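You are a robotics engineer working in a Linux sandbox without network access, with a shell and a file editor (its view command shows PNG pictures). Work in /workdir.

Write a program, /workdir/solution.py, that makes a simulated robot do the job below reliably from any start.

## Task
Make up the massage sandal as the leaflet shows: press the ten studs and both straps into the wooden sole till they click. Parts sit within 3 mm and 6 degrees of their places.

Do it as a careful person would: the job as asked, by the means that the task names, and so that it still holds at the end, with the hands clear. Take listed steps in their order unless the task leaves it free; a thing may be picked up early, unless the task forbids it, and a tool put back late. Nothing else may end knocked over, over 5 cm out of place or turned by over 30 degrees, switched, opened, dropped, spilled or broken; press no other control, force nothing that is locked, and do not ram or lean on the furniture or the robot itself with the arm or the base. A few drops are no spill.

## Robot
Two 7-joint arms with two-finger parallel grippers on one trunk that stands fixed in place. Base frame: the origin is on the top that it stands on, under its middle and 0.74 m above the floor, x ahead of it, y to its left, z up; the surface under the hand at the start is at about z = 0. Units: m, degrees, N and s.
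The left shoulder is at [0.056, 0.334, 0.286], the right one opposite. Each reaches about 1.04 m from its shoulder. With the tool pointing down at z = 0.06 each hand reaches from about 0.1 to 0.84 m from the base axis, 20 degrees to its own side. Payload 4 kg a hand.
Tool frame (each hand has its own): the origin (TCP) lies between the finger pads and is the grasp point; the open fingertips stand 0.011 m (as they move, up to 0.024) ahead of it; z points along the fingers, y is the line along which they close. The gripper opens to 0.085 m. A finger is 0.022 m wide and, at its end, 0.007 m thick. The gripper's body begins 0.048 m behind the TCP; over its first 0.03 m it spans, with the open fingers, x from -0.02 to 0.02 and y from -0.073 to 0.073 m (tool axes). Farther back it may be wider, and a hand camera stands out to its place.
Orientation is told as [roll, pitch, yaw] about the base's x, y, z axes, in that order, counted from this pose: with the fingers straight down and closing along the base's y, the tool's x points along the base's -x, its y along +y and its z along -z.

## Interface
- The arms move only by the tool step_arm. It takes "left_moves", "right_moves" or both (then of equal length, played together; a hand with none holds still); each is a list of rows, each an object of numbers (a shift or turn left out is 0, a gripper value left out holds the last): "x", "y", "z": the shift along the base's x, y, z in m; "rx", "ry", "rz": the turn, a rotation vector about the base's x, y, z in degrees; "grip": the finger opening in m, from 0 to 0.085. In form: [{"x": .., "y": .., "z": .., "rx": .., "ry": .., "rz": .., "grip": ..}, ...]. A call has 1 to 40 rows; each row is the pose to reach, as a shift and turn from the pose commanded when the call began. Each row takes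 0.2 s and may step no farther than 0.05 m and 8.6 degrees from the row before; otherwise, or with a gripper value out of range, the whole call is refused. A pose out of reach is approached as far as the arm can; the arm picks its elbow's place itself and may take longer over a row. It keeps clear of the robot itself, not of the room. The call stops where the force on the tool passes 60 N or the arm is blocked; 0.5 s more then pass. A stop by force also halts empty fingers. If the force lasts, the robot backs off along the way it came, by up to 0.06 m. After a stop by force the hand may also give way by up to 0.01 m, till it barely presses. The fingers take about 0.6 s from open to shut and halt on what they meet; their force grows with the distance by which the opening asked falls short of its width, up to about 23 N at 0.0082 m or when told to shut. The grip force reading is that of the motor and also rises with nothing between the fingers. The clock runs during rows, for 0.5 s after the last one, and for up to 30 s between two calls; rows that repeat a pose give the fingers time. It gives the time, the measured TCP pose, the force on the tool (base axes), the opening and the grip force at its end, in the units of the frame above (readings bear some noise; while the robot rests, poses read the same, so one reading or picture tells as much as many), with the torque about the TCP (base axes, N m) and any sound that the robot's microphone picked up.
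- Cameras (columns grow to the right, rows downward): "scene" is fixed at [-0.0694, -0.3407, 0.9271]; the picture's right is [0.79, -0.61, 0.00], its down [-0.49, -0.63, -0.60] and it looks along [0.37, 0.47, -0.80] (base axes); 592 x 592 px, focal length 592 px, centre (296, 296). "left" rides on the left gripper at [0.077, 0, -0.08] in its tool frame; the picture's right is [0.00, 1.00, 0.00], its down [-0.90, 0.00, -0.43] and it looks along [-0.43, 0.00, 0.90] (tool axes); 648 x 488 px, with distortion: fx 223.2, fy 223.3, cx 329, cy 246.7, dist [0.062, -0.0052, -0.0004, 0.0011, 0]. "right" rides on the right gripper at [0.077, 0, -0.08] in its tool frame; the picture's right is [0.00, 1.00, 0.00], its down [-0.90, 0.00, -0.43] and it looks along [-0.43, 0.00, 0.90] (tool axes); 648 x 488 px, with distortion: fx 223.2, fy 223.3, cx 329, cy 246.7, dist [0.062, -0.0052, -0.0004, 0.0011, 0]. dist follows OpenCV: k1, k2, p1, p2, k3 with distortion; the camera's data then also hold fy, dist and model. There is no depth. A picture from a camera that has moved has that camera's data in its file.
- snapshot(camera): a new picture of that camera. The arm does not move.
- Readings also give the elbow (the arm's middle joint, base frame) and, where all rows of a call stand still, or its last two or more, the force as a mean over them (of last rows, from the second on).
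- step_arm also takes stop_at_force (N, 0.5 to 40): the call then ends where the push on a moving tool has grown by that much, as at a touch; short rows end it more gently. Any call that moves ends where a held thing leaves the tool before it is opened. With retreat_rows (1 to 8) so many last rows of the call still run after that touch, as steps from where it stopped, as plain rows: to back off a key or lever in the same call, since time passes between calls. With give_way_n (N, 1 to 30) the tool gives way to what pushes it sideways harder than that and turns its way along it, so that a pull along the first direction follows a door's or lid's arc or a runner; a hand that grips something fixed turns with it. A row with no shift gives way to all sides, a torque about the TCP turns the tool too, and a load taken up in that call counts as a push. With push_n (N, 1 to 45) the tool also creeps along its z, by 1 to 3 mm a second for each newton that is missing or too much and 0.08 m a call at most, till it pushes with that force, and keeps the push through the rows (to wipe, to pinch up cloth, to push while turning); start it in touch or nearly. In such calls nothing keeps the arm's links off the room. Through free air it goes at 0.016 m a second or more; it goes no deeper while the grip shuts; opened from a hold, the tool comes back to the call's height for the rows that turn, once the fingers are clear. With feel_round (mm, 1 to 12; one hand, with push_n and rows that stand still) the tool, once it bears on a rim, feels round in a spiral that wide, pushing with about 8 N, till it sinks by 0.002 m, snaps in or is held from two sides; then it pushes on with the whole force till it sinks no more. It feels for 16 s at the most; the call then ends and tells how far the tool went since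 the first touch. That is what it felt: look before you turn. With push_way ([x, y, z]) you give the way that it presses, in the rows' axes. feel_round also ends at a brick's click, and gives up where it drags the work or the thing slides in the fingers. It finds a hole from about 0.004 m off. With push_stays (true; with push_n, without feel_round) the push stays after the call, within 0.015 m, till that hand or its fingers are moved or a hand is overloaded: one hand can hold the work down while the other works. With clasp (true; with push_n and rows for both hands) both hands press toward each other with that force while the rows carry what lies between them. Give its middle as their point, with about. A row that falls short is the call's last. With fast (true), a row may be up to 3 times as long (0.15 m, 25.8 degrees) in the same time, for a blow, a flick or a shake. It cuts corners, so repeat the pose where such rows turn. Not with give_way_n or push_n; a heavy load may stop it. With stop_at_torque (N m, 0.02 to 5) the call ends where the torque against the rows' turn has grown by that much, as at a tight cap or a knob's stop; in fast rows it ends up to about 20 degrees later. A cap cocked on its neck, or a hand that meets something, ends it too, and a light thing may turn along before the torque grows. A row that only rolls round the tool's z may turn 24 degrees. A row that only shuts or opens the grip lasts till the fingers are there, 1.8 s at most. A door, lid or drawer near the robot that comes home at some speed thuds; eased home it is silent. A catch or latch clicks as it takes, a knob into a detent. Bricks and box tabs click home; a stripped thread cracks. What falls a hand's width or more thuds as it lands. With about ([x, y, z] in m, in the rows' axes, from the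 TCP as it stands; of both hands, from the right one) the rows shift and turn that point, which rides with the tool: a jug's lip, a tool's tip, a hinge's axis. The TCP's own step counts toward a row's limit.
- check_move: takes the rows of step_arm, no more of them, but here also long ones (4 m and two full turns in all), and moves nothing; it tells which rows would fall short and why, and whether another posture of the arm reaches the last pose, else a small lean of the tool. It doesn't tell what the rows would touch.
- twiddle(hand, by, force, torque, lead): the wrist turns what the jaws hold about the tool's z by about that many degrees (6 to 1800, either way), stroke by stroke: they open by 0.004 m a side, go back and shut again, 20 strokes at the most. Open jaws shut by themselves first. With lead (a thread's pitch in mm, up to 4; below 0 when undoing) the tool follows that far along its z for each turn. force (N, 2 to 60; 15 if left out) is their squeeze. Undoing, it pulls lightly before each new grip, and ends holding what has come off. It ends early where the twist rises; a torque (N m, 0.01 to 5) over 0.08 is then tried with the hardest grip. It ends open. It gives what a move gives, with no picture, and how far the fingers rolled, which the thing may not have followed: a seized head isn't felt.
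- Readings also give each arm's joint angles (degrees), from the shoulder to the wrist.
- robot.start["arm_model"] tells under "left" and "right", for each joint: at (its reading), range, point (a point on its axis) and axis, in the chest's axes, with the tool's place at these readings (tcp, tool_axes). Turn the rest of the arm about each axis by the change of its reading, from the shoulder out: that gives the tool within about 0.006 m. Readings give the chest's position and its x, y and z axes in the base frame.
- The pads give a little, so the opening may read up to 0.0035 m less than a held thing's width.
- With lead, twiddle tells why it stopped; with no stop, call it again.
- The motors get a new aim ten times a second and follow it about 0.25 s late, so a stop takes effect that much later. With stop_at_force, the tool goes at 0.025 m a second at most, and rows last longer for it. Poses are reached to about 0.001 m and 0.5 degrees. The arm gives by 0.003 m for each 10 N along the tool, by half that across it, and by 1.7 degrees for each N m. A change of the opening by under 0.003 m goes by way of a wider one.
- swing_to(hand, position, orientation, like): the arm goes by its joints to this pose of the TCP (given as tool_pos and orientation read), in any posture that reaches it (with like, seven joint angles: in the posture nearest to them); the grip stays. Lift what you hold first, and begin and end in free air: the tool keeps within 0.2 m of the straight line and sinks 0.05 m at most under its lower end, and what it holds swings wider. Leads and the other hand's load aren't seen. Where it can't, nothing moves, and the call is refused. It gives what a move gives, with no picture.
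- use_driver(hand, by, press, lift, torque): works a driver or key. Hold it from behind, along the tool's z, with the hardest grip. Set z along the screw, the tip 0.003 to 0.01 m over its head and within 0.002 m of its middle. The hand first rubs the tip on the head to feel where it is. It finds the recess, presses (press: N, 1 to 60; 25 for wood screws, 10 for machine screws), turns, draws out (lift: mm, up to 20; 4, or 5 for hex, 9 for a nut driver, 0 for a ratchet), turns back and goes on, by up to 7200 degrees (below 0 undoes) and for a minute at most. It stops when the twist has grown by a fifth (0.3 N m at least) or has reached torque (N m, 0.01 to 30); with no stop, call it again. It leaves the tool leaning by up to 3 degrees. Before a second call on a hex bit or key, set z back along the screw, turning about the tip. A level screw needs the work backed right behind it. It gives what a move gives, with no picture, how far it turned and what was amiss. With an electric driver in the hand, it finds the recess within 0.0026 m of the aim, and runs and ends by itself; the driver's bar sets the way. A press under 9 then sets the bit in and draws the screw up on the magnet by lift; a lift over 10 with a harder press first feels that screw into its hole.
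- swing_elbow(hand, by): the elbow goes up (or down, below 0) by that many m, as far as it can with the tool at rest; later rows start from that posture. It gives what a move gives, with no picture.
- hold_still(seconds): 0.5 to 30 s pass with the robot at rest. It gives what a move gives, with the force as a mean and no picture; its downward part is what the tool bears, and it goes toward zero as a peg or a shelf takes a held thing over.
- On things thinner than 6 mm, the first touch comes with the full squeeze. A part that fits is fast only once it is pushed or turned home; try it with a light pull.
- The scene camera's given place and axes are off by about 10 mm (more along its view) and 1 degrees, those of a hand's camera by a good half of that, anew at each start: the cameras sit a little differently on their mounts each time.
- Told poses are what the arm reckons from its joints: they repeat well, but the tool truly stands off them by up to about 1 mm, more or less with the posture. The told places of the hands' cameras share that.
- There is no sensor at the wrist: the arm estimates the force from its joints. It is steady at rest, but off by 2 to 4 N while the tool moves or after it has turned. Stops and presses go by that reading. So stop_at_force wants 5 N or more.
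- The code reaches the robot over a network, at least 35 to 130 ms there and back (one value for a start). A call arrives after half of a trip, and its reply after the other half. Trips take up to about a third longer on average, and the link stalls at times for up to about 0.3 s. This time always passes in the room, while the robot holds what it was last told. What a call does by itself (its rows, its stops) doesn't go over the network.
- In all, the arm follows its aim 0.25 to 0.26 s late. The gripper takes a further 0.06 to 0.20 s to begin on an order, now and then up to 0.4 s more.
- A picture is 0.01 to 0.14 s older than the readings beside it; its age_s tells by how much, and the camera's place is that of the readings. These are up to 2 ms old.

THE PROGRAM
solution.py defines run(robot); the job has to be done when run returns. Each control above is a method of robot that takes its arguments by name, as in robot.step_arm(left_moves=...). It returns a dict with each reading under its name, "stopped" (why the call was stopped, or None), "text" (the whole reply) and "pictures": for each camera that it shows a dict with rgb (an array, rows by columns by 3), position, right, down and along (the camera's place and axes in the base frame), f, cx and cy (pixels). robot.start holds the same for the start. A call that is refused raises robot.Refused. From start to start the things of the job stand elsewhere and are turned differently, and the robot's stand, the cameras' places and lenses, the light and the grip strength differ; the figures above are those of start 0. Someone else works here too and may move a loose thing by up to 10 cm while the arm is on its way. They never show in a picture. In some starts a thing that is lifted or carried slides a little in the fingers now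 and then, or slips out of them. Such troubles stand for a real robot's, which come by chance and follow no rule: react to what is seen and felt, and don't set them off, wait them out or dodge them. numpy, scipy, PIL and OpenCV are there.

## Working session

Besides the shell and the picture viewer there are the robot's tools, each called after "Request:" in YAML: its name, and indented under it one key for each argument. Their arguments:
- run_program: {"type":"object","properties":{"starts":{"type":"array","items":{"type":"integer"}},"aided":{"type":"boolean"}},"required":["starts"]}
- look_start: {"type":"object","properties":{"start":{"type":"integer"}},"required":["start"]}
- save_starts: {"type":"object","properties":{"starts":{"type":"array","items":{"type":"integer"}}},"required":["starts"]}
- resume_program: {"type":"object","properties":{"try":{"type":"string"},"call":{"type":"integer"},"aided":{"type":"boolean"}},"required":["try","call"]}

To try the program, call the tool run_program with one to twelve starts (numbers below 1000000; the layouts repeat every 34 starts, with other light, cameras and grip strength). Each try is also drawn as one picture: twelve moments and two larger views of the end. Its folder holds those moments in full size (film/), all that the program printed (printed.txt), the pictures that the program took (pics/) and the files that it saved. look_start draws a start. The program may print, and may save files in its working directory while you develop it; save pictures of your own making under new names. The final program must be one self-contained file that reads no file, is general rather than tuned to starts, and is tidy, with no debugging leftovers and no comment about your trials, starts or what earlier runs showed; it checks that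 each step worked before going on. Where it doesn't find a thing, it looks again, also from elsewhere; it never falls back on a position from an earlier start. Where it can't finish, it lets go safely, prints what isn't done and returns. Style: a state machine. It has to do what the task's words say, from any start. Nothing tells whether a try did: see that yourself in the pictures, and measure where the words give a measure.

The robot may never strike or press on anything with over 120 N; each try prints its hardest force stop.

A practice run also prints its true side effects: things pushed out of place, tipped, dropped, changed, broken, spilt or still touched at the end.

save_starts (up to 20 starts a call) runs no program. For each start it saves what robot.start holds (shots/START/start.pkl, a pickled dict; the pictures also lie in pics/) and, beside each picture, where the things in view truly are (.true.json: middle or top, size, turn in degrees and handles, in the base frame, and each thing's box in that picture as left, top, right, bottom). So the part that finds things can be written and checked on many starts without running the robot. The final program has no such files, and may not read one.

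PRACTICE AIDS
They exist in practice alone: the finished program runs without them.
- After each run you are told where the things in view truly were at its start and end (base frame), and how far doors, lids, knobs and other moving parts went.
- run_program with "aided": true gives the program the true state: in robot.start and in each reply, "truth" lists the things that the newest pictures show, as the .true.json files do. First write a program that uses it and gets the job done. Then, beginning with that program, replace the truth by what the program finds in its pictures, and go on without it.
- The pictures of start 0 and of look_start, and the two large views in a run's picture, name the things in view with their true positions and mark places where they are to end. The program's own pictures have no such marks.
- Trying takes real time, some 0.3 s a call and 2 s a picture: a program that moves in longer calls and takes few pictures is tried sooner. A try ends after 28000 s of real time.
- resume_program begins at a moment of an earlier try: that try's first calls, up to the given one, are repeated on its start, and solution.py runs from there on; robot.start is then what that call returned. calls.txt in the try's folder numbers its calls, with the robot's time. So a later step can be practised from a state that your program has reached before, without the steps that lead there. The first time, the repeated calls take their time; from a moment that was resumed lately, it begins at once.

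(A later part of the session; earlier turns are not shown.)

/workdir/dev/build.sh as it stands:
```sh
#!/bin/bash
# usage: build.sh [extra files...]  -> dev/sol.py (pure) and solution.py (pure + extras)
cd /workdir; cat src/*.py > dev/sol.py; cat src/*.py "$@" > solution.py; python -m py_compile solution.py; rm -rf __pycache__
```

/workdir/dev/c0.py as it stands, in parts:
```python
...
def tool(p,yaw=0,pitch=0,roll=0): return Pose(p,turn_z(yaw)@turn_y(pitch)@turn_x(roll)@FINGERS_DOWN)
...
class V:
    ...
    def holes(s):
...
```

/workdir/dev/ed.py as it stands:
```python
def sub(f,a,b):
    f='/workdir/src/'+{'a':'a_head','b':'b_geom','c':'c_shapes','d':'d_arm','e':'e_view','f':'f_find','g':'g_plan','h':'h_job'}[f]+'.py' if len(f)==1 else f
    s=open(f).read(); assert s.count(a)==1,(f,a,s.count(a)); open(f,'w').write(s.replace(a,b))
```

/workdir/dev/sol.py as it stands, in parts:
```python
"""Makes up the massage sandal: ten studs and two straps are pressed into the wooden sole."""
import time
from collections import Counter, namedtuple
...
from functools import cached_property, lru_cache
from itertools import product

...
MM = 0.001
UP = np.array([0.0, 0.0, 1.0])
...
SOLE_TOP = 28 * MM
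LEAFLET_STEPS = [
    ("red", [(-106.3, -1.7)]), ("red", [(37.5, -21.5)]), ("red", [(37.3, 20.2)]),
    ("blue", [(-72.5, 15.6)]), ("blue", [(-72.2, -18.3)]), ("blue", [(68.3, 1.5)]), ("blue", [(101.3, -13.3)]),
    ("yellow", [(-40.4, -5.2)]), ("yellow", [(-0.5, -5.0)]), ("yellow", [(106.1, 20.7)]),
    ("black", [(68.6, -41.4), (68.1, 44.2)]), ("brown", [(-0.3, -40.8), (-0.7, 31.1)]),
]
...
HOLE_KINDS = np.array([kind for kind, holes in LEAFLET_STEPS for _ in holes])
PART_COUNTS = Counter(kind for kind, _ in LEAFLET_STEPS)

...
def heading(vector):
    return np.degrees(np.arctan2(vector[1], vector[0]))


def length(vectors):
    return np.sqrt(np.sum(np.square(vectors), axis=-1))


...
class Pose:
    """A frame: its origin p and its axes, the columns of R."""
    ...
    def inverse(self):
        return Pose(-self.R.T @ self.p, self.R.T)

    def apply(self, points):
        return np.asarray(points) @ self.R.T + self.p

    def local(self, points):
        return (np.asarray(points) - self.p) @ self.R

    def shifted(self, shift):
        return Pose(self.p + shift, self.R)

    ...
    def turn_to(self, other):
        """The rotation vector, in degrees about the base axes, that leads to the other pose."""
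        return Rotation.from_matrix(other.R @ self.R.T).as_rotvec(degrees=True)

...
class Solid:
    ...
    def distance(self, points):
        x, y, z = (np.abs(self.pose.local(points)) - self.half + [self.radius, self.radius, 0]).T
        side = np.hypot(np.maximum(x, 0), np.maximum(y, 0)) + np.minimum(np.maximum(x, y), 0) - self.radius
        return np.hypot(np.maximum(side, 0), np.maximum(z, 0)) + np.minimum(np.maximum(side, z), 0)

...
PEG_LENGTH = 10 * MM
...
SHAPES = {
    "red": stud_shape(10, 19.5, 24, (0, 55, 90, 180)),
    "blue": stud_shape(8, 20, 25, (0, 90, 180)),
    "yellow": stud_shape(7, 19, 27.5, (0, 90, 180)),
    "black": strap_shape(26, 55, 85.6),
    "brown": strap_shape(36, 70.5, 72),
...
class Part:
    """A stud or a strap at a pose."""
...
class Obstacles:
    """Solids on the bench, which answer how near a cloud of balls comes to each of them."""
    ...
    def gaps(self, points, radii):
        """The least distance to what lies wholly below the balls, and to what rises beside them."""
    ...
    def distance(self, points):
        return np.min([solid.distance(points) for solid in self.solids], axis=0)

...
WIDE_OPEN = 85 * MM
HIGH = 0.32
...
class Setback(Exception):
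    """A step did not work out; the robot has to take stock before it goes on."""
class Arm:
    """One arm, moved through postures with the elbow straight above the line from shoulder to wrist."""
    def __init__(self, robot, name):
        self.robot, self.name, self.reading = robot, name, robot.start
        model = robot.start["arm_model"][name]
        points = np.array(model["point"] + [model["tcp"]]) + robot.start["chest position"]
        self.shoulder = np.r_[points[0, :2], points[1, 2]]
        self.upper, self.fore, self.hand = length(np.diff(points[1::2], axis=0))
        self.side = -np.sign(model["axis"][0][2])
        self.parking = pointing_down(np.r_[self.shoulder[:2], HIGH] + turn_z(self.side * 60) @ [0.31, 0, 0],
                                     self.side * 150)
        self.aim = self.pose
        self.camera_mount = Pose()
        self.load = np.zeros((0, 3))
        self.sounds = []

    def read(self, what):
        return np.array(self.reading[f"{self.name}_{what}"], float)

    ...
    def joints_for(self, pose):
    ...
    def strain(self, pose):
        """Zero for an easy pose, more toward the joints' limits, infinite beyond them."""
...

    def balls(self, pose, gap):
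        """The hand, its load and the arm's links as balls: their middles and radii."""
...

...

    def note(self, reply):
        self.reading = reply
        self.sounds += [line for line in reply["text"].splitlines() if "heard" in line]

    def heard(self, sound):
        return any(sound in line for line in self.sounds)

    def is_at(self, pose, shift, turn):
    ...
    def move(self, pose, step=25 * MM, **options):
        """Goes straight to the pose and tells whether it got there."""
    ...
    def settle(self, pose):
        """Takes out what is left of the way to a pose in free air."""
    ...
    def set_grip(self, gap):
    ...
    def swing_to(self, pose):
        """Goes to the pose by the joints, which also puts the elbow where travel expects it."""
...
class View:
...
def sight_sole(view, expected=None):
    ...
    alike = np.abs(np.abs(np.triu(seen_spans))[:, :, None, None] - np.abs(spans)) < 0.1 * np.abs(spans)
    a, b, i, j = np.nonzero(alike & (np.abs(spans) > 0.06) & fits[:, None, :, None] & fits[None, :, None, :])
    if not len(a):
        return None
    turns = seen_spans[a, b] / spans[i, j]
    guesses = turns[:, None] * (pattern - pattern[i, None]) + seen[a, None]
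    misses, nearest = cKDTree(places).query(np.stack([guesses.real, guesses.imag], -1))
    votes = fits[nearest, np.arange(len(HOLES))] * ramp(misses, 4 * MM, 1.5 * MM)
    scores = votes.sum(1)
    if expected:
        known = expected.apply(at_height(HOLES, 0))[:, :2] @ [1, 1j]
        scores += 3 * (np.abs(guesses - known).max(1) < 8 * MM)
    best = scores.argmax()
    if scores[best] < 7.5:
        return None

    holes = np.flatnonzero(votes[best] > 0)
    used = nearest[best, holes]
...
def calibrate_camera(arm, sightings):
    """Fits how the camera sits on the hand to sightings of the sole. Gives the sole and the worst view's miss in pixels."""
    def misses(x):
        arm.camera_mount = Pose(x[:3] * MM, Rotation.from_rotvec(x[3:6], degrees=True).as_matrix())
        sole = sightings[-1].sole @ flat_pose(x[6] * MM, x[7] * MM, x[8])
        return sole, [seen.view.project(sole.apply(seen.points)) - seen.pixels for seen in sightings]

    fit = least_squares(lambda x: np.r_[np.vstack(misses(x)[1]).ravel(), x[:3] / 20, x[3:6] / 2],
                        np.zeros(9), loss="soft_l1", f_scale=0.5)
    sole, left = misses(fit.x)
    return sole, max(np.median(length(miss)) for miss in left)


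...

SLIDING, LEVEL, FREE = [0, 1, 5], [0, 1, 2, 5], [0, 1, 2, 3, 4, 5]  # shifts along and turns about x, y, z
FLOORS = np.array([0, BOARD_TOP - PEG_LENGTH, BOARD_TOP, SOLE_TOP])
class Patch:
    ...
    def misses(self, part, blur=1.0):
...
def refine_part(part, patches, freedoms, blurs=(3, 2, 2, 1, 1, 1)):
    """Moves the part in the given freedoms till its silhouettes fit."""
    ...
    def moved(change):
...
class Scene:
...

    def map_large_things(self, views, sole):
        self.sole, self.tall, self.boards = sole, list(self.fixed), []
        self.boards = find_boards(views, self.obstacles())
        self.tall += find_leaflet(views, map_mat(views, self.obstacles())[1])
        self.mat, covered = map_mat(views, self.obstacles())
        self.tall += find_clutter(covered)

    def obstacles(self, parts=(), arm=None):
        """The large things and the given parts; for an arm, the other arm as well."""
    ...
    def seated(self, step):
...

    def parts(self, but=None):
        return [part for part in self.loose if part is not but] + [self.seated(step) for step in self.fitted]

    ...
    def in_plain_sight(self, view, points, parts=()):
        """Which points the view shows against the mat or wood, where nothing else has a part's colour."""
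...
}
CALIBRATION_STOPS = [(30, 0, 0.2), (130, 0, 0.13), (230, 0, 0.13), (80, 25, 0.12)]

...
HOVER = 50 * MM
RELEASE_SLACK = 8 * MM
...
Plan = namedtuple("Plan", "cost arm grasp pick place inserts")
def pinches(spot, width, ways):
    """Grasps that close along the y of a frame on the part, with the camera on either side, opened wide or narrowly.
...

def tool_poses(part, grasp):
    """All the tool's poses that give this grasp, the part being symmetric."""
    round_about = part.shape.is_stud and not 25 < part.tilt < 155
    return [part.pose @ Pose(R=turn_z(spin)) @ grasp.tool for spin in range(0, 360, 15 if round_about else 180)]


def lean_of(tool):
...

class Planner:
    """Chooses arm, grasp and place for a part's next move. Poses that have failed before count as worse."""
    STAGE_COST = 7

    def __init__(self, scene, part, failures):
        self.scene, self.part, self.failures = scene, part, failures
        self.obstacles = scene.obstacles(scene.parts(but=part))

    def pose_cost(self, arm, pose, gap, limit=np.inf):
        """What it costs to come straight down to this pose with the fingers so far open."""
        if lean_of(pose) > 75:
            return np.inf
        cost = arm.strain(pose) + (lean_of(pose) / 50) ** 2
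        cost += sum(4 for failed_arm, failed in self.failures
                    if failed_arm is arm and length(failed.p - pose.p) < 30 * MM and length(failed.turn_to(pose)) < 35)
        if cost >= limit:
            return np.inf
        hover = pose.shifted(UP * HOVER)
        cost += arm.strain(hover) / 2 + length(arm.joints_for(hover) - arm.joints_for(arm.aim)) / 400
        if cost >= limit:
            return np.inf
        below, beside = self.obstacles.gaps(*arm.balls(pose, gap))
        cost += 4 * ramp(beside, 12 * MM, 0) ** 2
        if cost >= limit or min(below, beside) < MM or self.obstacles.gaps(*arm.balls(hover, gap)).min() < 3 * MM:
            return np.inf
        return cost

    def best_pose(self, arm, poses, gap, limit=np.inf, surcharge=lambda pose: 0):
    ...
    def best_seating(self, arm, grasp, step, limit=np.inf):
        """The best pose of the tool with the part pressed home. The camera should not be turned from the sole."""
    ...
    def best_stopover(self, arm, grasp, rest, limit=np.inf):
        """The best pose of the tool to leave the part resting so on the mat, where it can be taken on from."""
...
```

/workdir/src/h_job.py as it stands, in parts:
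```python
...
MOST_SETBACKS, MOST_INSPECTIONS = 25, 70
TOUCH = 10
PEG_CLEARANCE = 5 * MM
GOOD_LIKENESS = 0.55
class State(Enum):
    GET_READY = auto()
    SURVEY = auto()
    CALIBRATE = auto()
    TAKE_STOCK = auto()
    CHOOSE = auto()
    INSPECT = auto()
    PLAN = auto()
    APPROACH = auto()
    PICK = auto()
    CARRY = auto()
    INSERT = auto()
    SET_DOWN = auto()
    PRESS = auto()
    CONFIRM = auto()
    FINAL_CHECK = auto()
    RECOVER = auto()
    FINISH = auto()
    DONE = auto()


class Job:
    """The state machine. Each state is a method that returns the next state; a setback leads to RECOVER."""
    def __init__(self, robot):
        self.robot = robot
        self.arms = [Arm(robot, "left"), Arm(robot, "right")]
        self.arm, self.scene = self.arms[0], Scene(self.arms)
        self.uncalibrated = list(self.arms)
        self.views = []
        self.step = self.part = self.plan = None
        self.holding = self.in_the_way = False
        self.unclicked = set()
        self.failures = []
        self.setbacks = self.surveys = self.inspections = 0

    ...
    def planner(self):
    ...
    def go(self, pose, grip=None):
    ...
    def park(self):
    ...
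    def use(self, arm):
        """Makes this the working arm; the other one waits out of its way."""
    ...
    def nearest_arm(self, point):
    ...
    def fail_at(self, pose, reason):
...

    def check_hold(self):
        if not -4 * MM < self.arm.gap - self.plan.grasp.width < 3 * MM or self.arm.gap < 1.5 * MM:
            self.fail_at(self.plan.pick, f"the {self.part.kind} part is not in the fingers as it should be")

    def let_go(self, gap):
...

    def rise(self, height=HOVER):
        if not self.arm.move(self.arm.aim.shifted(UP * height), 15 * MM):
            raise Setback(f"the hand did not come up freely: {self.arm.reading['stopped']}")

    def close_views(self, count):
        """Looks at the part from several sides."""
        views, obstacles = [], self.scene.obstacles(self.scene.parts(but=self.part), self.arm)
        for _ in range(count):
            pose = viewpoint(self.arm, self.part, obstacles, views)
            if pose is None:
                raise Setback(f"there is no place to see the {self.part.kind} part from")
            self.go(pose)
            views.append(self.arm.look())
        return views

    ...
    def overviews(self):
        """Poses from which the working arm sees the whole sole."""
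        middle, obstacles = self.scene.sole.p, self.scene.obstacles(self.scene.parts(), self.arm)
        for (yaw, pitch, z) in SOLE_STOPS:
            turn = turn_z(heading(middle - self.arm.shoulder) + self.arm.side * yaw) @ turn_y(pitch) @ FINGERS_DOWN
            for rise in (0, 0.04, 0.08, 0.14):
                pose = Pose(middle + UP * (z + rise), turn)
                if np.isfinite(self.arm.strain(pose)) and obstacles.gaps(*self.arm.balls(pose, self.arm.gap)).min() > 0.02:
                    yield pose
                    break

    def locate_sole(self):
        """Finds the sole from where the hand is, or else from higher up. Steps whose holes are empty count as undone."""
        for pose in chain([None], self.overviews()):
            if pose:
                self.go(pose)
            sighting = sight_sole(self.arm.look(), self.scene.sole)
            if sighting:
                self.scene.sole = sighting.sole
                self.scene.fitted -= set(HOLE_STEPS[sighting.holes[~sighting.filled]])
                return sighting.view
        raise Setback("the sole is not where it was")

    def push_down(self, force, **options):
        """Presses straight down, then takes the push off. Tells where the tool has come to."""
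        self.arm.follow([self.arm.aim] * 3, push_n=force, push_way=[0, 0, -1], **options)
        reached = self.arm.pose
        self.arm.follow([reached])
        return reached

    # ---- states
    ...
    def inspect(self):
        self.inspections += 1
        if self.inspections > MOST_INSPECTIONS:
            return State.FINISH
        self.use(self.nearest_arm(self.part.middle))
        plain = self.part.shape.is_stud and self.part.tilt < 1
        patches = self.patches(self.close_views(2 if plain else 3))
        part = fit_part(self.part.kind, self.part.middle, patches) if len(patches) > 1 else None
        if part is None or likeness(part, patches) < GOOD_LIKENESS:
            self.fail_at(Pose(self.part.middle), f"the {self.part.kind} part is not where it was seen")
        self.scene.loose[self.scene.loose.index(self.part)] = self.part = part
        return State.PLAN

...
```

```bash
cd /workdir && python - <<'E'
exec(open('dev/ed.py').read())
sub('a','PART_COUNTS =','HOLE_STEPS = np.array([step for step, (_, holes) in enumerate(LEAFLET_STEPS) for _ in holes])\nPART_COUNTS =')
sub('a','import product','import chain, product')
sub('g','CALIBRATION_STOPS','SOLE_STOPS')
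sub('g','''        hover = pose.shifted(UP * HOVER)
        cost += arm.strain(hover) / 2 + length(arm.joints_for(hover) - arm.joints_for(arm.aim)) / 400
''','''        hovers = above(pose), behind(pose)
        cost += max(map(arm.strain, hovers)) / 2 + length(arm.joints_for(pose) - arm.joints_for(arm.aim)) / 400
''')
sub('g','''        if cost >= limit or min(below, beside) < MM or self.obstacles.gaps(*arm.balls(hover, gap)).min() < 3 * MM:
            return np.inf
        return cost
''','''        if cost >= limit or min(below, beside) < MM:
            return np.inf
        return cost if all(self.obstacles.gaps(*arm.balls(hover, gap)).min() > 3 * MM for hover in hovers) else np.inf
''')
sub('g','What it costs to come straight down to this pose with','What it costs to come to this pose and leave it again with')
sub('g','''

class Planner:''','''

def above(tool):
    """From here the hand comes with a part, and to here it lifts one."""
    return tool.shifted(UP * HOVER)


def behind(tool):
    """From here the empty hand comes, and to here it draws back."""
    return tool @ Pose((0, 0, -HOVER))


class Planner:''')
sub('g','''

def tool_poses''','''

def thumb_on(kind):
    """In place of a grasp: the shut fingertips on top of the part."""
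    return pinches(Pose((0, 0, SHAPES[kind].height)), 0, [(0, 0, 0, 0)])[0]


def tool_poses''')
sub('e','''    scores = votes.sum(1)
''','''    scores = (votes * np.where(kinds == "hole", 1, 1.4)[nearest]).sum(1)
''')
sub('e','''"""Fits how the camera sits on the hand to sightings of the sole. Gives the sole and the worst view's miss in pixels."""''','''"""Fits how the camera sits on the hand to sightings of the sole, and tells whether they all agree with that."""''')
sub('e','''        return sole, [seen''','''        return [seen''')
sub('e','np.vstack(misses(x)[1])','np.vstack(misses(x))')
sub('e','''    sole, left = misses(fit.x)
    return sole, max(np.median(length(miss)) for miss in left)
''','''    agreed = all(np.median(length(miss)) < 0.9 for miss in misses(fit.x))
    if not agreed:
        arm.camera_mount = Pose()
    return agreed
''')
sub('f','''    def map_large_things(self, views, sole):
        self.sole, self.tall, self.boards = sole, list(self.fixed), []
''','''    def map_large_things(self, views):
        latest = next(filter(None, (sight_sole(view, self.sole) for view in reversed(views))), None)
        if latest is None:
            raise Setback("the sole is not in sight")
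        self.sole, self.tall, self.boards = latest.sole, list(self.fixed), []
''')
sub('f','''    def parts(self, but=None):''','''    def step_of(self, part):
        """The step in whose holes the part stands, or None."""
        for step in range(len(LEAFLET_STEPS)):
            seat = self.seated(step)
            if seat.kind == part.kind and length((seat.middle - part.middle) * [1, 1, 0.6]) < 6 * MM:
                return step
        return None

    def parts(self, but=None):''')
s=open('src/h_job.py').read()
s=s[:s.index('        self.scene.loose[self.scene.loose.index(self.part)] = self.part = part')]+'''        self.update_part(part)
        return State.MAKE_PLAN

    def make_plan(self):
        """Plans the part's move. Where there is none, the nearest other part is moved out of the way first."""
        self.plan = self.planner().plan(None if self.in_the_way else self.step, self.arm)
        if self.plan:
            return State.APPROACH
        others = {other: Obstacles(other.solids).distance(self.part.outline).min()
                  for other in self.scene.loose if other is not self.part}
        if self.in_the_way or min(others.values(), default=np.inf) > 0.08:
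            self.fail_at(Pose(self.part.middle), f"no grasp reaches the {self.part.kind} part")
        self.part, self.in_the_way = min(others, key=others.get), True
        return State.INSPECT

    def approach(self):
        """Comes up to the part and aims anew by a last picture."""
        self.use(self.plan.arm)
        self.go(behind(self.plan.pick), self.plan.grasp.opening)
        view = self.arm.look()
        patches = self.patches([view])
        if patches and self.scene.in_plain_sight(view, self.part.outline, self.scene.parts(but=self.part)).mean() > 0.5:
            seen = refine_part(self.part, patches, SHIFTING)
            shift = seen.middle - self.part.middle
            if likeness(seen, patches) < GOOD_LIKENESS or length(shift) > 5 * MM:
                self.fail_at(self.plan.pick, f"the {self.part.kind} part is no longer where it was")
            self.update_part(seen)
            self.plan = self.plan._replace(pick=self.plan.pick.shifted(shift))
        return State.PICK

    def pick(self):
        arm, grasp = self.arm, self.plan.grasp
        if not arm.move(self.plan.pick, stop_at_force=TOUCH):
            self.fail_at(self.plan.pick, f"the fingers met something on their way to the {self.part.kind} part")
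        arm.settle(self.plan.pick)
        arm.set_grip(0)
        self.check_hold()
        self.holding, arm.load = True, grasp.tool.local(np.vstack(self.part.shape.hulls))
        self.leave_to(above(arm.aim))
        self.check_hold()
        return State.CARRY if self.plan.inserts else State.SET_DOWN

    def carry(self):
        self.come_over_seat()
        self.check_hold()
        return State.INSERT

    def insert(self):
        arm, place = self.arm, self.plan.place
        self.come_down_to(place.shifted(UP * (PEG_LENGTH + PEG_CLEARANCE)))
        short = self.push_down(15, feel_round=4) - place.p
        if short[2] < 0.6 * PEG_LENGTH and not arm.clicked:
            self.push_down(25)
        elif not arm.clicked:
            self.fail_at(place, f"the {self.part.kind} part did not go into its place")
        self.let_go(arm.gap + RELEASE_SLACK)
        self.scene.loose.remove(self.part)
        self.scene.fitted.add(self.step)
        self.unclicked.add(self.step)
        self.leave_to(behind(arm.aim))
        if arm.clicked:
            self.unclicked.remove(self.step)
        return State.CONFIRM

    def set_down(self):
        arm, place = self.arm, self.plan.place
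        self.go(above(place))
        self.check_hold()
        if arm.move(place.shifted(UP * PEG_CLEARANCE), stop_at_force=TOUCH) and arm.move(place, 2 * MM, stop_at_force=TOUCH):
            arm.settle(place)
        else:
            arm.follow([arm.pose.shifted(UP * MM)])
        self.let_go(arm.gap + RELEASE_SLACK)
        self.update_part(Part(self.part.kind, arm.pose @ self.plan.grasp.tool.inverse()))
        self.leave_to(behind(arm.aim))
        return State.SURVEY if self.unsure else State.CHOOSE

    def press(self):
        """Presses a part that stands in its holes, but wasn't heard to click, with the shut fingers."""
        self.part, thumb = None, thumb_on(LEAFLET_STEPS[self.step][0])
        self.use(self.nearest_arm(self.scene.sole.p))
        self.scene.fitted.remove(self.step)
        self.plan = Plan(0, self.arm, thumb, None, None, True)
        self.arm.set_grip(0)
        self.come_over_seat()
        self.come_down_to(self.plan.place.shifted(UP * (PEG_LENGTH + PEG_CLEARANCE)))
        self.arm.move(self.plan.place, 2 * MM, stop_at_force=TOUCH)
        short = self.push_down(22) - self.plan.place.p
        self.leave_to(behind(self.arm.aim))
        if not self.arm.clicked and abs(short[2]) > 2 * MM:
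            self.fail_at(self.plan.place, "a part could not be pressed home")
        self.scene.fitted.add(self.step)
        self.unclicked.remove(self.step)
        return State.CONFIRM

    def confirm(self):
        self.locate_sole()
        return State.CHOOSE

    def final_check(self):
        for pose in islice(self.overviews(), 2):
            self.go(pose, WIDE_OPEN)
            self.locate_sole()
        return State.FINISH

    def recover(self):
        """Gets the hand free and empty, so that the bench can be looked over anew."""
        arm, self.unsure = self.arm, True
        arm.follow([arm.pose])
        if self.holding and self.has_hold() and self.setbacks < MOST_SETBACKS + 2:
            if arm.pose.apply(arm.load)[:, 2].min() < SOLE_TOP + PEG_LENGTH:
                self.leave_to(above(arm.aim))
            for rest in self.part.shape.rests:
                _, place = self.planner().best_stopover(arm, self.plan.grasp, rest)
                if place:
                    break
            self.plan = self.plan._replace(place=place or self.plan.pick)
            return State.SET_DOWN
        self.let_go(arm.gap + RELEASE_SLACK * (arm.read("grip_force") > 5))
        if arm.pose.p[2] < 0.1:
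            self.leave_to(behind(arm.aim))
        elif arm.pose.p[2] > HIGH - 0.02:
            arm.swing_to(arm.parking)
        self.park()
        return State.SURVEY if self.setbacks < MOST_SETBACKS else State.FINISH

    def finish(self):
        self.park()
        return State.DONE


def run(robot):
    Job(robot).run()
'''
open('src/h_job.py','w').write(s)
sub('h','    PLAN = auto()','    MAKE_PLAN = auto()')
sub('h','self.holding = self.in_the_way = False','self.holding = self.in_the_way = self.unsure = False')
sub('h','''        self.views = []
        for arm in sorted(self.arms''','''        self.views, self.unsure = [], False
        for arm in sorted(self.arms''')
sub('h','''                    self.go(pose)
                    self.views.append''','''                    self.go(pose, WIDE_OPEN if arm.aim.p[2] > 0.2 else None)
                    self.views.append''')
sub('h','''    def check_hold(self):
        if not -4 * MM < self.arm.gap - self.plan.grasp.width < 3 * MM or self.arm.gap < 1.5 * MM:
''','''    def update_part(self, part):
        self.scene.loose[self.scene.loose.index(self.part)] = part
        self.part = part

    def has_hold(self):
        return max(self.plan.grasp.width - 4 * MM, 1.5 * MM) < self.arm.gap < self.plan.grasp.width + 3 * MM

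    def check_hold(self):
        if not self.has_hold():
''')
sub('h','''    def rise(self, height=HOVER):
        if not self.arm.move(self.arm.aim.shifted(UP * height), 15 * MM):
            raise Setback(f"the hand did not come up freely: {self.arm.reading['stopped']}")
''','''    def come_down_to(self, pose):
        if not self.arm.move(pose, stop_at_force=TOUCH):
            self.fail_at(pose, "something is in the way above the sole")
        self.arm.settle(pose)
        self.arm.clicked = False

    def leave_to(self, pose):
        if not self.arm.move(pose, 15 * MM):
            raise Setback(f"the hand did not come away freely: {self.arm.reading['stopped']}")
''')
sub('h','''                self.scene.fitted -= set(HOLE_STEPS[sighting.holes[~sighting.filled]])
                return sighting.view
        raise Setback("the sole is not where it was")
''','''                undone = self.scene.fitted & set(HOLE_STEPS[sighting.holes[~sighting.filled]])
                if undone:
                    self.scene.fitted -= undone
                    raise Setback("a hole that should be filled is empty")
                return sighting.view
        raise Setback("the sole is not where it was")

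    def come_over_seat(self):
        """Brings the hand over the step's seat, following the sole if that has been moved."""
        place = self.plan.place
        for _ in range(3):
            place = place or self.planner().best_seating(self.arm, self.plan.grasp, self.step)[1]
            if place is None:
                break
            self.go(above(place))
            on_sole = self.scene.sole.inverse() @ place
            view = self.locate_sole()
            self.plan = self.plan._replace(place=self.scene.sole @ on_sole)
            if length(self.plan.place.p - place.p) < 6 * MM and length(place.turn_to(self.plan.place)) < 4:
                if not self.arm.is_at(above(place), 5 * MM, 3):
                    self.go(above(place))
                return view
            place = None
        raise Setback("the hand cannot get over the part's place")
''')
sub('h','''        self.arm.follow([reached])
        return reached
''','''        self.arm.follow([reached])
        return reached.p
''')
sub('a','import chain, product','import chain, islice, product')
sub('f','SLIDING, LEVEL, FREE = [0, 1, 5],','SHIFTING, SLIDING, LEVEL, FREE = [0, 1], [0, 1, 5],')
sub('d','        self.sounds = []\n','        self.clicked = False\n')
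sub('d','''        self.sounds += [line for line in reply["text"].splitlines() if "heard" in line]

    def heard(self, sound):
        return any(sound in line for line in self.sounds)
''','''        for sound in re.findall("snap|click|pop", " ".join(re.findall("heard.*", reply["text"]))):
            self.clicked = sound != "pop"
''')
sub('d','''    def note(self, reply):
''','''    def note(self, reply):
        """Keeps the readings. A part snaps as it goes home and pops as it comes loose."""
''')
sub('a','import time','import re\nimport time')
E
cat > dev/logger.py <<'E'


# ==== dev logging
import pickle, traceback
LOG=open('log.txt','w'); PICS=[]; TAG=['']; TRUTH=[]; CLOCK=[0]; JOB=[]; MOMENTS=[]
def log(*a): _print('%6.1f'%CLOCK[0],*a,file=LOG,flush=True)
_print=print
def print(*a): log('!!!',*a); _print('%d'%CLOCK[0],*[str(x)[:110] for x in a])
def r1(x): return np.round(np.asarray(x,float),1).tolist()
def pp(p): return p and (p.p,p.R)
def ss(S): return [(pp(s.pose),2*s.half,s.radius) for s in S]
def pdesc(p): return p and '%s %s tilt %.0f az %.0f yaw %.0f floor %.1f'%(p.kind,r1(p.middle*1000),p.tilt,heading(p.pose.R[:,2]),heading(p.pose.R[:,0]),p.floor*1000)
def tnear(kind,p):
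    c=[o for o in (PICS[-1].get('truth') or []) if o['name'].startswith(kind)]
    if c: o=min(c,key=lambda o:length(o['centre']-p)); return 'TRUE d',r1((o['centre']-p)*1000),o['yaw'],o['tilt']
    return ()
class Spy:
    def __init__(s,r):
        s._r=r; s.start=r.start; s.Refused=r.Refused; s.n=0
        PICS.append(dict(tag='start',read={k:x for k,x in r.start.items() if k!='pictures'}))
    def __getattr__(s,name):
        def f(**k):
            s.n+=1
            try: r=getattr(s._r,name)(**k)
            except s.Refused as e: log('REFUSED',name,str(e)[:200]); s.n-=1; raise
            CLOCK[0]=r.get('clock',CLOCK[0])
            if name=='snapshot':
                PICS.append(dict(tag=TAG[0],call=s.n,cam=k['camera'],pic=r['pictures'][k['camera']],truth=r.get('truth')))
            return r
        return f
_follow,_look=Arm.follow,Arm.look
def follow(s,poses,grip=None,**k):
    _follow(s,poses,grip,**k); l=s.reading
    ex=[x[:110] for x in l['text'].split('\n') if not x.startswith(('left_','right_','chest','clock')) and 'joints allow' not in x]
    log('  #%d'%s.robot.n,s.name[0],len(poses),r1(poses[-1].p*1000),'err',r1((s.pose.p-poses[-1].p)*1000),r1(length(poses[-1].turn_to(s.pose))),'F',r1(s.read('force')),'gap',r1(s.gap*1000),'j3',round(s.read('joint angles')[2]),' '.join('%s=%s'%(a[:6],b) for a,b in k.items() if a!='push_way'),ex or '')
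def look(s):
    v=_look(s); PICS[-1]['read']={k:x for k,x in s.reading.items() if k not in ('pictures','truth')}; PICS[-1]['mount']=pp(s.camera_mount); v.index=len(PICS)-1
    log('  pic',v.index,s.name,TAG[0],[x for x in s.reading['text'].split('\n') if 'heard' in x] or ''); return v
Arm.follow,Arm.look=follow,look
def _state(name):
    f=getattr(Job,name)
    def g(s):
        TAG[0]=name; sc=s.scene; t=time.process_time()
        MOMENTS.append(dict(state=name,pic=len(PICS),call=s.robot.n,step=s.step,sole=pp(sc.sole),tall=ss(sc.tall),boards=ss(sc.boards),mat=getattr(sc,'mat',None),loose=[(p.kind,pp(p.pose)) for p in sc.loose],fitted=set(sc.fitted),
            part=sc.loose.index(s.part) if s.part in sc.loose else None,arm=s.arm.name,aims=[pp(a.aim) for a in s.arms],mounts=[pp(a.camera_mount) for a in s.arms],views=[v.index for v in s.views],failures=[(a.name,pp(p)) for a,p in s.failures],
            plan=s.plan and (pp(s.plan.grasp.tool),s.plan.grasp[1:],pp(s.plan.pick),pp(s.plan.place))))
        log('==',name,'m%d'%(len(MOMENTS)-1),s.step); r=f(s)
        if name=='take_stock':
            for p in sc.loose: log('   found',pdesc(p))
            log('   boards',[r1(b.pose.p*1000) for b in sc.boards],'tall',[(r1(b.pose.p*1000),r1(b.half*2000)) for b in sc.tall[9:]],'cpu %.1f'%(time.process_time()-t))
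        if name in ('inspect','approach'): log('   part',pdesc(s.part),*tnear(s.part.kind,s.part.middle))
        if name=='make_plan' and s.plan: pl=s.plan; log('   plan %s c%.1f w%d/%d a%.0f lean %.0f>%.0f %s'%(pl.arm.name,pl.cost,pl.grasp.width*1000,pl.grasp.opening*1000,lean_of(pl.grasp.tool),lean_of(pl.pick),lean_of(pl.place),'IN' if pl.inserts else r1(pl.place.p*1000)),'cpu %.1f'%(time.process_time()-t))
        if name=='carry': h=Part(s.part.kind,s.arm.pose@s.plan.grasp.tool.inverse()); T=tnear(h.kind,h.middle); T and log('   held, in tool axes',r1(np.array(T[1])@s.arm.pose.R),T[2:],'yaw %.0f'%heading(h.pose.R[:,0]))
        if name=='confirm': h=sc.seated(s.step); log('   seated',*tnear(h.kind,h.middle))
        return r
    setattr(Job,name,g)
for _s in State:
    if _s is not State.DONE: _state(_s.name.lower())
_sight,_like,_cal=sight_sole,likeness,calibrate_camera
def sight_sole(v,e=None):
    r=_sight(v,e); log('   sole',v.index,r and (r1(r.sole.p[:2]*1000),r1(heading(r.sole.R[:,0])),len(r.holes),int(r.filled.sum())),*(tnear('wooden',r.sole.p+[0,0,0.014]) if r else ())); return r
def likeness(p,P):
    r=_like(p,P)
    if TAG[0]!='take_stock': log('   likeness %.2f'%r,len(P),pdesc(p) if r<0.7 else '')
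    return r
def calibrate_camera(a,S):
    r=_cal(a,S); log('   calibrated',a.name,r,r1(a.camera_mount.p*1000)); return r
def run(robot):
    try: Job(Spy(robot)).run()
    except Exception: log(traceback.format_exc()); _print(traceback.format_exc()[-500:])
    finally:
        for e in PICS[1:]: e['pic']=dict(e['pic'],rgb=None)
        pickle.dump((PICS,MOMENTS),open('log.pkl','wb'))
E
dev/build.sh dev/logger.py; python -m pyflakes dev/sol.py 2>&1 | head; ls runs/009_start1/pics | head -5;  ls runs/009_start1/pics | wc -l; du -sh runs/009_start1; df -h . | tail -1; head -12 runs/009_start1/calls.txt
```

```text
python3.13: No module named pyflakes
000_left.json
000_left.png
000_right.json
000_right.png
000_scene.json
70
48M	runs/009_start1
/dev/vda        252G  2.4G   79G   3% /
1 1.0 s step_arm
2 2.0 s step_arm
3 10.6 s swing_to
4 15.2 s swing_to
5 19.6 s step_arm
6 19.9 s snapshot
7 23.6 s step_arm
8 23.9 s snapshot
9 28.8 s step_arm
10 29.1 s snapshot
11 33.0 s step_arm
12 33.3 s snapshot
```

Request:
run_program:
  starts: [2,6,32,27]
  aided: true

```text
start 2: the program ran to its end; ended at 2217 s after 969 calls; force stops 0; side effects: none; picture: runs/010_start2/film.png
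truly, at the start (base frame, m): wooden sole middle [0.318, 0.188, 0.014], turned -91.0 degrees; red massage stud middle [0.48, -0.188, 0.012], turned -178.0 degrees; blue massage stud middle [0.212, 0.299, 0.012], turned -53.0 degrees; blue massage stud middle [0.432, 0.101, 0.012], turned -109.0 degrees; yellow massage stud middle [0.207, 0.354, 0.014], turned -155.0 degrees; yellow massage stud middle [0.334, -0.202, 0.014], turned -45.0 degrees; red massage stud middle [0.226, 0.135, 0.012], turned -152.0 degrees; red massage stud middle [0.476, 0.417, 0.012], turned 102.0 degrees; blue massage stud middle [0.292, -0.203, 0.012], turned 83.0 degrees; yellow massage stud middle [0.21, 0.054, 0.014], turned 158.0 degrees; blue massage stud middle [0.272, 0.624, 0.012], turned -88.0 degrees; black toe strap middle [0.198, -0.179, 0.028], turned 167.0 degrees; sandal parts board middle [0.34, -0.079, 0.009], turned -85.0 degrees; sandal leaflet middle [0.604, 0.143, 0.133], turned -85.0 degrees; sandal parts board middle [0.323, 0.455, 0.009], turned -90.0 degrees; upturned shoe middle [0.478, -0.33, 0.08], turned -90.0 degrees
truly, at the end (base frame, m): wooden sole middle [0.318, 0.187, 0.014], turned -91.0 degrees; red massage stud middle [0.337, 0.149, 0.03], turned -109.0 degrees; blue massage stud middle [0.3, 0.259, 0.03], turned 149.0 degrees; yellow massage stud middle [0.313, 0.227, 0.032], turned -42.0 degrees; yellow massage stud middle [0.313, 0.187, 0.032], turned -52.0 degrees; red massage stud middle [0.295, 0.149, 0.03], turned -134.0 degrees; red massage stud middle [0.318, 0.293, 0.03], turned 89.0 degrees; blue massage stud middle [0.334, 0.259, 0.03], turned 76.0 degrees; yellow massage stud middle [0.336, 0.08, 0.032], turned 155.0 degrees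; blue massage stud middle [0.302, 0.085, 0.03], turned 24.0 degrees; brown instep strap middle [0.313, 0.187, 0.053], turned 90.0 degrees; black toe strap middle [0.318, 0.118, 0.046], turned -90.0 degrees; sandal parts board middle [0.323, 0.455, 0.009], turned -90.0 degrees; upturned shoe middle [0.478, -0.33, 0.08], turned -90.0 degrees
146 APPROACH: the red part is no longer where it was
568 CARRY: the right arm found no free way
672 CARRY: the right arm found no free way
774 CARRY: the right arm found no free way
875 CARRY: the right arm found no free way
972 CARRY: the right arm found no free way
1072 CARRY: the right arm found no free way
1173 CARRY: the right arm found no free way
1279 CARRY: the right arm found no free way
1384 CARRY: the right arm found no free way
1489 CARRY: the right arm found no free way
1588 CARRY: the right arm found no free way
1693 CARRY: the right arm found no free way
1799 CARRY: the right arm found no free way
2216 The sandal is made up.

start 6: the program ran to its end; ended at 599 s after 310 calls; force stops 0; side effects: none; picture: runs/010_start6/film.png
truly, at the start (base frame, m): wooden sole middle [0.335, 0.199, 0.014], turned -93.0 degrees; red massage stud middle [0.189, -0.079, 0.012], turned -102.0 degrees; blue massage stud middle [0.431, 0.319, 0.012], turned 77.0 degrees; blue massage stud middle [0.431, -0.021, 0.012], turned 149.0 degrees; yellow massage stud middle [0.181, 0.161, 0.014], turned -68.0 degrees; yellow massage stud middle [0.249, 0.23, 0.014], turned 115.0 degrees; red massage stud middle [0.206, 0.239, 0.012], turned 33.0 degrees; blue massage stud middle [0.428, 0.067, 0.012], turned 115.0 degrees; yellow massage stud middle [0.25, 0.196, 0.014], turned -150.0 degrees; blue massage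 stud middle [0.429, 0.357, 0.012], turned -130.0 degrees; brown instep strap middle [0.384, 0.629, 0.035], turned -162.0 degrees; black toe strap middle [0.398, -0.195, 0.028], turned -78.0 degrees; sandal parts board middle [0.323, -0.095, 0.009], turned -90.0 degrees; upturned shoe middle [0.478, -0.33, 0.08], turned -90.0 degrees; sandal leaflet middle [0.593, 0.247, 0.133], turned -98.0 degrees; sandal parts board middle [0.323, 0.455, 0.009], turned -90.0 degrees
truly, at the end (base frame, m): wooden sole middle [0.334, 0.199, 0.014], turned -93.0 degrees; red massage stud middle [0.311, 0.162, 0.03], turned -103.0 degrees; blue massage stud middle [0.32, 0.272, 0.03], turned 96.0 degrees; blue massage stud middle [0.315, 0.098, 0.03], turned -165.0 degrees; yellow massage stud middle [0.331, 0.239, 0.032], turned -152.0 degrees; yellow massage stud middle [0.349, 0.091, 0.032], turned 96.0 degrees; red massage stud middle [0.339, 0.305, 0.03], turned -172.0 degrees; red massage stud middle [0.352, 0.16, 0.03], turned -101.0 degrees; yellow massage stud middle [0.329, 0.2, 0.032], turned -151.0 degrees; blue massage stud middle [0.354, 0.27, 0.03], turned -132.0 degrees; brown instep strap middle [0.329, 0.2, 0.053], turned 87.0 degrees; black toe strap middle [0.332, 0.13, 0.046], turned -92.0 degrees; sandal parts board middle [0.323, 0.455, 0.009], turned -90.0 degrees; upturned shoe middle [0.478, -0.33, 0.08], turned -90.0 degrees
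598 The sandal is made up.

start 32: the program ran to its end; ended at 593 s after 309 calls; force stops 0; side effects: none; picture: runs/010_start32/film.png
truly, at the start (base frame, m): wooden sole middle [0.249, 0.12, 0.014], turned -85.0 degrees; red massage stud middle [0.154, 0.037, 0.012], turned -78.0 degrees; blue massage stud middle [0.16, 0.333, 0.012], turned 150.0 degrees; blue massage stud middle [0.318, -0.232, 0.02], turned -13.0 degrees; yellow massage stud middle [0.395, 0.14, 0.014], turned -167.0 degrees; yellow massage stud middle [0.15, 0.133, 0.014], turned 147.0 degrees; red massage stud middle [0.155, 0.273, 0.012], turned -157.0 degrees; red massage stud middle [0.372, 0.262, 0.012], turned 63.0 degrees; blue massage stud middle [0.156, 0.173, 0.012], turned 21.0 degrees; yellow massage stud middle [0.374, 0.034, 0.014], turned -169.0 degrees; blue massage stud middle [0.387, 0.08, 0.012], turned -41.0 degrees; brown instep strap middle [0.353, 0.559, 0.035], turned 90.0 degrees; black toe strap middle [0.133, -0.111, 0.028], turned 30.0 degrees; upturned shoe middle [0.428, -0.38, 0.08], turned -90.0 degrees; sandal parts board middle [0.277, -0.173, 0.009], turned -92.0 degrees; sandal leaflet middle [0.552, 0.087, 0.133], turned -86.0 degrees
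truly, at the end (base frame, m): wooden sole middle [0.25, 0.119, 0.014], turned -86.0 degrees; red massage stud middle [0.231, 0.079, 0.03], turned -75.0 degrees; blue massage stud middle [0.26, 0.192, 0.03], turned 93.0 degrees; yellow massage stud middle [0.278, 0.014, 0.032], turned -135.0 degrees; yellow massage stud middle [0.242, 0.158, 0.032], turned -100.0 degrees; red massage stud middle [0.241, 0.224, 0.03], turned -156.0 degrees; red massage stud middle [0.272, 0.082, 0.03], turned 109.0 degrees; blue massage stud middle [0.226, 0.189, 0.03], turned 167.0 degrees; yellow massage stud middle [0.245, 0.118, 0.032], turned -59.0 degrees; blue massage stud middle [0.243, 0.016, 0.03], turned -41.0 degrees; brown instep strap middle [0.245, 0.118, 0.053], turned 95.0 degrees; black toe strap middle [0.256, 0.05, 0.046], turned -86.0 degrees; sandal parts board middle [0.286, 0.415, 0.009], turned -88.0 degrees; upturned shoe middle [0.428, -0.38, 0.08], turned -90.0 degrees
593 The sandal is made up.

start 27: the program ran to its end; ended at 2810 s after 1449 calls; force stops 0; side effects: none; picture: runs/010_start27/film.png
truly, at the start (base frame, m): wooden sole middle [0.329, 0.199, 0.014], turned -95.0 degrees; red massage stud middle [0.436, -0.029, 0.012], turned 138.0 degrees; blue massage stud middle [0.183, 0.431, 0.012], turned -168.0 degrees; blue massage stud middle [0.433, -0.21, 0.012], turned -8.0 degrees; yellow massage stud middle [0.434, 0.263, 0.014], turned 17.0 degrees; yellow massage stud middle [0.226, 0.179, 0.014], turned 107.0 degrees; red massage stud middle [0.463, 0.457, 0.012], turned -173.0 degrees; red massage stud middle [0.237, 0.24, 0.012], turned -122.0 degrees; blue massage stud middle [0.234, 0.105,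 0.012], turned 62.0 degrees; yellow massage stud middle [0.405, 0.009, 0.014], turned 41.0 degrees; blue massage stud middle [0.434, 0.307, 0.012], turned 141.0 degrees; brown instep strap middle [0.447, 0.574, 0.018], turned 38.0 degrees; black toe strap middle [0.145, 0.036, 0.028], turned 174.0 degrees; sandal parts board middle [0.323, -0.095, 0.009], turned -90.0 degrees; sandal leaflet middle [0.615, 0.178, 0.133], turned -91.0 degrees; upturned shoe middle [0.478, -0.33, 0.08], turned -90.0 degrees
truly, at the end (base frame, m): wooden sole middle [0.329, 0.2, 0.014], turned -95.0 degrees; red massage stud middle [0.304, 0.164, 0.03], turned 110.0 degrees; blue massage stud middle [0.351, 0.271, 0.03], turned 58.0 degrees; blue massage stud middle [0.325, 0.131, 0.03], turned -21.0 degrees; yellow massage stud middle [0.341, 0.092, 0.032], turned 6.0 degrees; yellow massage stud middle [0.328, 0.24, 0.032], turned 30.0 degrees; red massage stud middle [0.346, 0.161, 0.03], turned 101.0 degrees; red massage stud middle [0.337, 0.306, 0.03], turned -98.0 degrees; blue massage stud middle [0.317, 0.273, 0.03], turned 109.0 degrees; yellow massage stud middle [0.324, 0.201, 0.032], turned 19.0 degrees; blue massage stud middle [0.307, 0.1, 0.03], turned -129.0 degrees; brown instep strap middle [0.48, 0.626, 0.018], turned -62.0 degrees; black toe strap middle [0.325, 0.131, 0.046], turned -94.0 degrees; sandal parts board middle [0.328, 0.463, 0.009], turned -96.0 degrees; upturned shoe middle [0.478, -0.33, 0.08], turned -90.0 degrees
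truly, parts that move: shipping carton left wall turns from 90 (shut) to 0 (open) degrees: 2 at the start, 2 to 2 on the way, 2 at the end; shipping carton left top flap turns from 90 (shut) to 0 (open) degrees: 0 at the start, 0 to 0 on the way, 0 at the end
1374 INSPECT: the brown part is not where it was seen
2810 Not done: these parts are not pressed in: brown.
```

```bash
cd /workdir; sed -n '/take_stock/,$p' runs/010_start2/log.txt | head -75 | cut -c1-230
```

```text
 117.8 == take_stock m3 None
 117.8    sole 15 ([317.9, 186.9], -90.9, 14, 0) TRUE d [0.1, 1.1, 0.0] -91.0 0
 117.8    found red [475.1, 417.4, 12.0] tilt 0 az 0 yaw 34 floor 0.0
 117.8    found red [478.4, -186.6, 12.0] tilt 0 az 0 yaw -6 floor 0.0
 117.8    found red [225.0, 134.8, 12.0] tilt 0 az 0 yaw -14 floor 0.0
 117.8    found blue [272.3, 624.9, 12.5] tilt 0 az 0 yaw 9 floor -0.0
 117.8    found blue [430.9, 101.4, 12.5] tilt 0 az 0 yaw 23 floor 0.0
 117.8    found blue [211.3, 299.2, 12.5] tilt 0 az 0 yaw 3 floor 0.0
 117.8    found blue [290.2, -200.8, 12.5] tilt 0 az 0 yaw -11 floor 0.0
 117.8    found yellow [206.8, 354.9, 13.7] tilt 0 az 0 yaw -3 floor 0.0
 117.8    found yellow [332.8, -199.6, 13.8] tilt 0 az 0 yaw -15 floor 0.0
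 117.8    found yellow [209.4, 54.7, 17.0] tilt 0 az 0 yaw 20 floor 3.3
 117.8    found black [196.9, -176.4, 27.5] tilt 0 az 0 yaw 78 floor 0.0
 117.8    found brown [141.1, 456.2, 35.2] tilt 0 az 0 yaw 15 floor 0.0
 117.8    boards [[323.8, 455.8, 9.0], [338.3, -77.6, 9.0]] tall [([607.3, 145.6, 132.0], [428.0, 336.0, 14.0]), ([655.7, 149.2, 65.0], [420.0, 97.0, 130.0]), ([480.0, -332.0, 7.5], [130.0, 266.0, 15.0]), ([480.0, -332.0, 82.5], [
 117.8 == choose m4 None
 117.8 == inspect m5 0
 131.3   #44 l 9 [264.5, -0.2, 82.0] err [-0.3, -0.7, -0.3] 0.3 F [-0.6, 0.4, 0.6] gap 85.3 j3 -30  
 131.3   pic 19 left inspect 
 135.7   #46 l 17 [322.2, 236.6, 82.0] err [-0.5, -0.6, -0.3] 0.4 F [-3.0, -3.7, -2.5] gap 85.3 j3 2  
 135.7   pic 20 left inspect 
 135.7    likeness 0.92 2 
 135.7    part red [225.1, 133.9, 12.0] tilt 0 az 0 yaw -3 floor 0.0 TRUE d [0.9, 1.1, 0.0] -152.0 0
 135.7 == make_plan m6 0
 135.7    plan right c1.3 w20/33 a0 lean 0>0 IN cpu 0.5
 135.7 == approach m7 0
 140.2   #48 l 13 [214.9, 598.5, 320.0] err [-0.6, 0.0, -0.1] 0.4 F [-2.7, -3.9, 0.4] gap 85.3 j3 28  
 146.3   #49 r 27 [225.1, 133.9, 86.1] err [-0.7, 0.1, -0.1] 0.2 F [1.4, -0.1, 0.1] gap 33.2 j3 -72  
 146.3   pic 21 right approach 
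 146.3    likeness 0.00 1 red [226.2, 133.5, 12.0] tilt 0 az 0 yaw -3 floor 0.0
 146.3 !!! APPROACH: the red part is no longer where it was
 146.3 == recover m8 0
 147.5   #51 r 1 [224.4, 134.0, 86.0] err [0.5, -0.2, 0.3] 0.2 F [1.0, 0.0, 0.1] gap 33.2 j3 -72  
 148.3   #52 r 1 [224.4, 134.0, 86.0] err [0.5, -0.2, 0.3] 0.2 F [1.0, -0.3, 0.1] gap 33.2 j3 -72  
 149.9   #53 r 5 [224.5, 134.2, 136.0] err [0.3, 0.0, -0.6] 0.3 F [1.2, 0.6, 0.3] gap 33.2 j3 -74  
 155.9   #54 r 27 [214.9, -598.5, 320.0] err [-0.5, 0.3, 0.0] 0.5 F [3.6, -0.4, 2.7] gap 33.2 j3 -106  
 155.9 == survey m9 0
 159.3   #55 r 13 [442.7, -222.7, 320.0] err [-0.2, 0.2, -0.2] 0.4 F [2.7, -0.7, 2.5] gap 85.3 j3 -69  
 159.3   pic 22 right survey 
 161.8   #57 r 7 [422.7, -2.7, 320.0] err [-0.4, -0.2, -0.3] 0.3 F [2.4, -1.8, 2.1] gap 85.3 j3 -60  
 161.8   pic 23 right survey 
 167.4   #59 r 23 [232.7, 47.3, 320.0] err [-0.1, -0.8, 0.3] 0.3 F [0.7, 1.1, -0.5] gap 85.3 j3 -100  
 167.4   pic 24 right survey 
 171.0   #61 r 13 [222.7, -122.7, 320.0] err [-0.8, -0.3, -0.4] 0.4 F [2.6, -0.2, 1.6] gap 85.3 j3 -112  
 171.0   pic 25 right survey 
 177.3   #63 r 27 [322.7, -422.7, 320.0] err [-0.1, -0.1, -0.2] 0.5 F [1.9, 0.6, 1.9] gap 85.3 j3 -106  
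 177.3   pic 26 right survey 
 182.9   #65 r 23 [214.9, -598.5, 320.0] err [0.1, -0.1, -0.5] 0.5 F [3.8, 0.5, 0.8] gap 85.3 j3 -116  
 187.7   #66 l 21 [192.7, 577.3, 320.0] err [-0.4, 0.2, -0.3] 0.6 F [-3.2, -0.5, 0.3] gap 85.3 j3 24  
 187.7   pic 27 left survey 
 191.7   #68 l 15 [442.7, 477.3, 320.0] err [-0.3, -0.7, -0.8] 0.4 F [-2.4, -4.3, 0.2] gap 85.3 j3 3  
 191.7   pic 28 left survey 
 196.7   #70 l 20 [222.7, 67.3, 320.0] err [-0.5, -0.2, 0.2] 0.2 F [-2.6, -2.7, -1.2] gap 85.3 j3 -21  
 196.7   pic 29 left survey 
 200.6   #72 l 15 [422.7, 217.3, 320.0] err [-0.0, 0.2, 0.3] 0.3 F [-2.3, -2.7, -0.6] gap 85.3 j3 -9  
 200.6   pic 30 left survey 
 204.6   #74 l 15 [302.7, 557.3, 320.0] err [-0.6, 0.3, -0.4] 0.3 F [-2.9, -4.1, -1.4] gap 85.3 j3 11  
 204.6   pic 31 left survey 
 204.6 == take_stock m10 0
 204.6    sole 31 ([319.2, 190.6], -91.3, 6, 0) TRUE d [-1.2, -2.6, 0.0] -91.0 0
 204.6    found red [477.6, -187.3, 12.0] tilt 0 az 0 yaw 14 floor 0.0
 204.6    found red [475.4, 418.1, 12.0] tilt 0 az 0 yaw 14 floor 0.0
 204.6    found red [232.1, 67.1, 11.9] tilt 180 az 8 yaw -172 floor 0.0
 204.6    found blue [430.4, 101.1, 12.5] tilt 0 az 0 yaw 8 floor 0.0
 204.6    found blue [290.0, -201.3, 12.5] tilt 0 az 0 yaw 8 floor 0.0
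 204.6    found blue [211.9, 299.4, 12.5] tilt 0 az 0 yaw -7 floor 0.0
 204.6    found blue [271.3, 624.1, 12.5] tilt 0 az 0 yaw 39 floor -0.0
 204.6    found yellow [333.0, -199.9, 13.7] tilt 0 az 0 yaw -41 floor -0.0
 204.6    found yellow [209.0, 54.7, 13.7] tilt 0 az 0 yaw -13 floor 0.0
 204.6    found yellow [207.3, 354.5, 13.7] tilt 0 az 0 yaw 31 floor 0.0
 204.6    found black [197.2, -177.3, 27.5] tilt 0 az 0 yaw 76 floor 0.0
 204.6    found brown [140.4, 455.4, 35.2] tilt 0 az 0 yaw 15 floor 0.0
 204.6    boards [[323.4, 455.1, 9.0], [338.5, -77.4, 9.0]] tall [([608.4, 145.3, 132.0], [428.0, 336.0, 14.0]), ([656.8, 149.0, 65.0], [420.0, 97.0, 130.0]), ([480.0, -332.0, 7.5], [266.0, 130.0, 15.0]), ([480.0, -332.0, 82.5], [
 204.6 == choose m11 0
 204.6 == inspect m12 0
```

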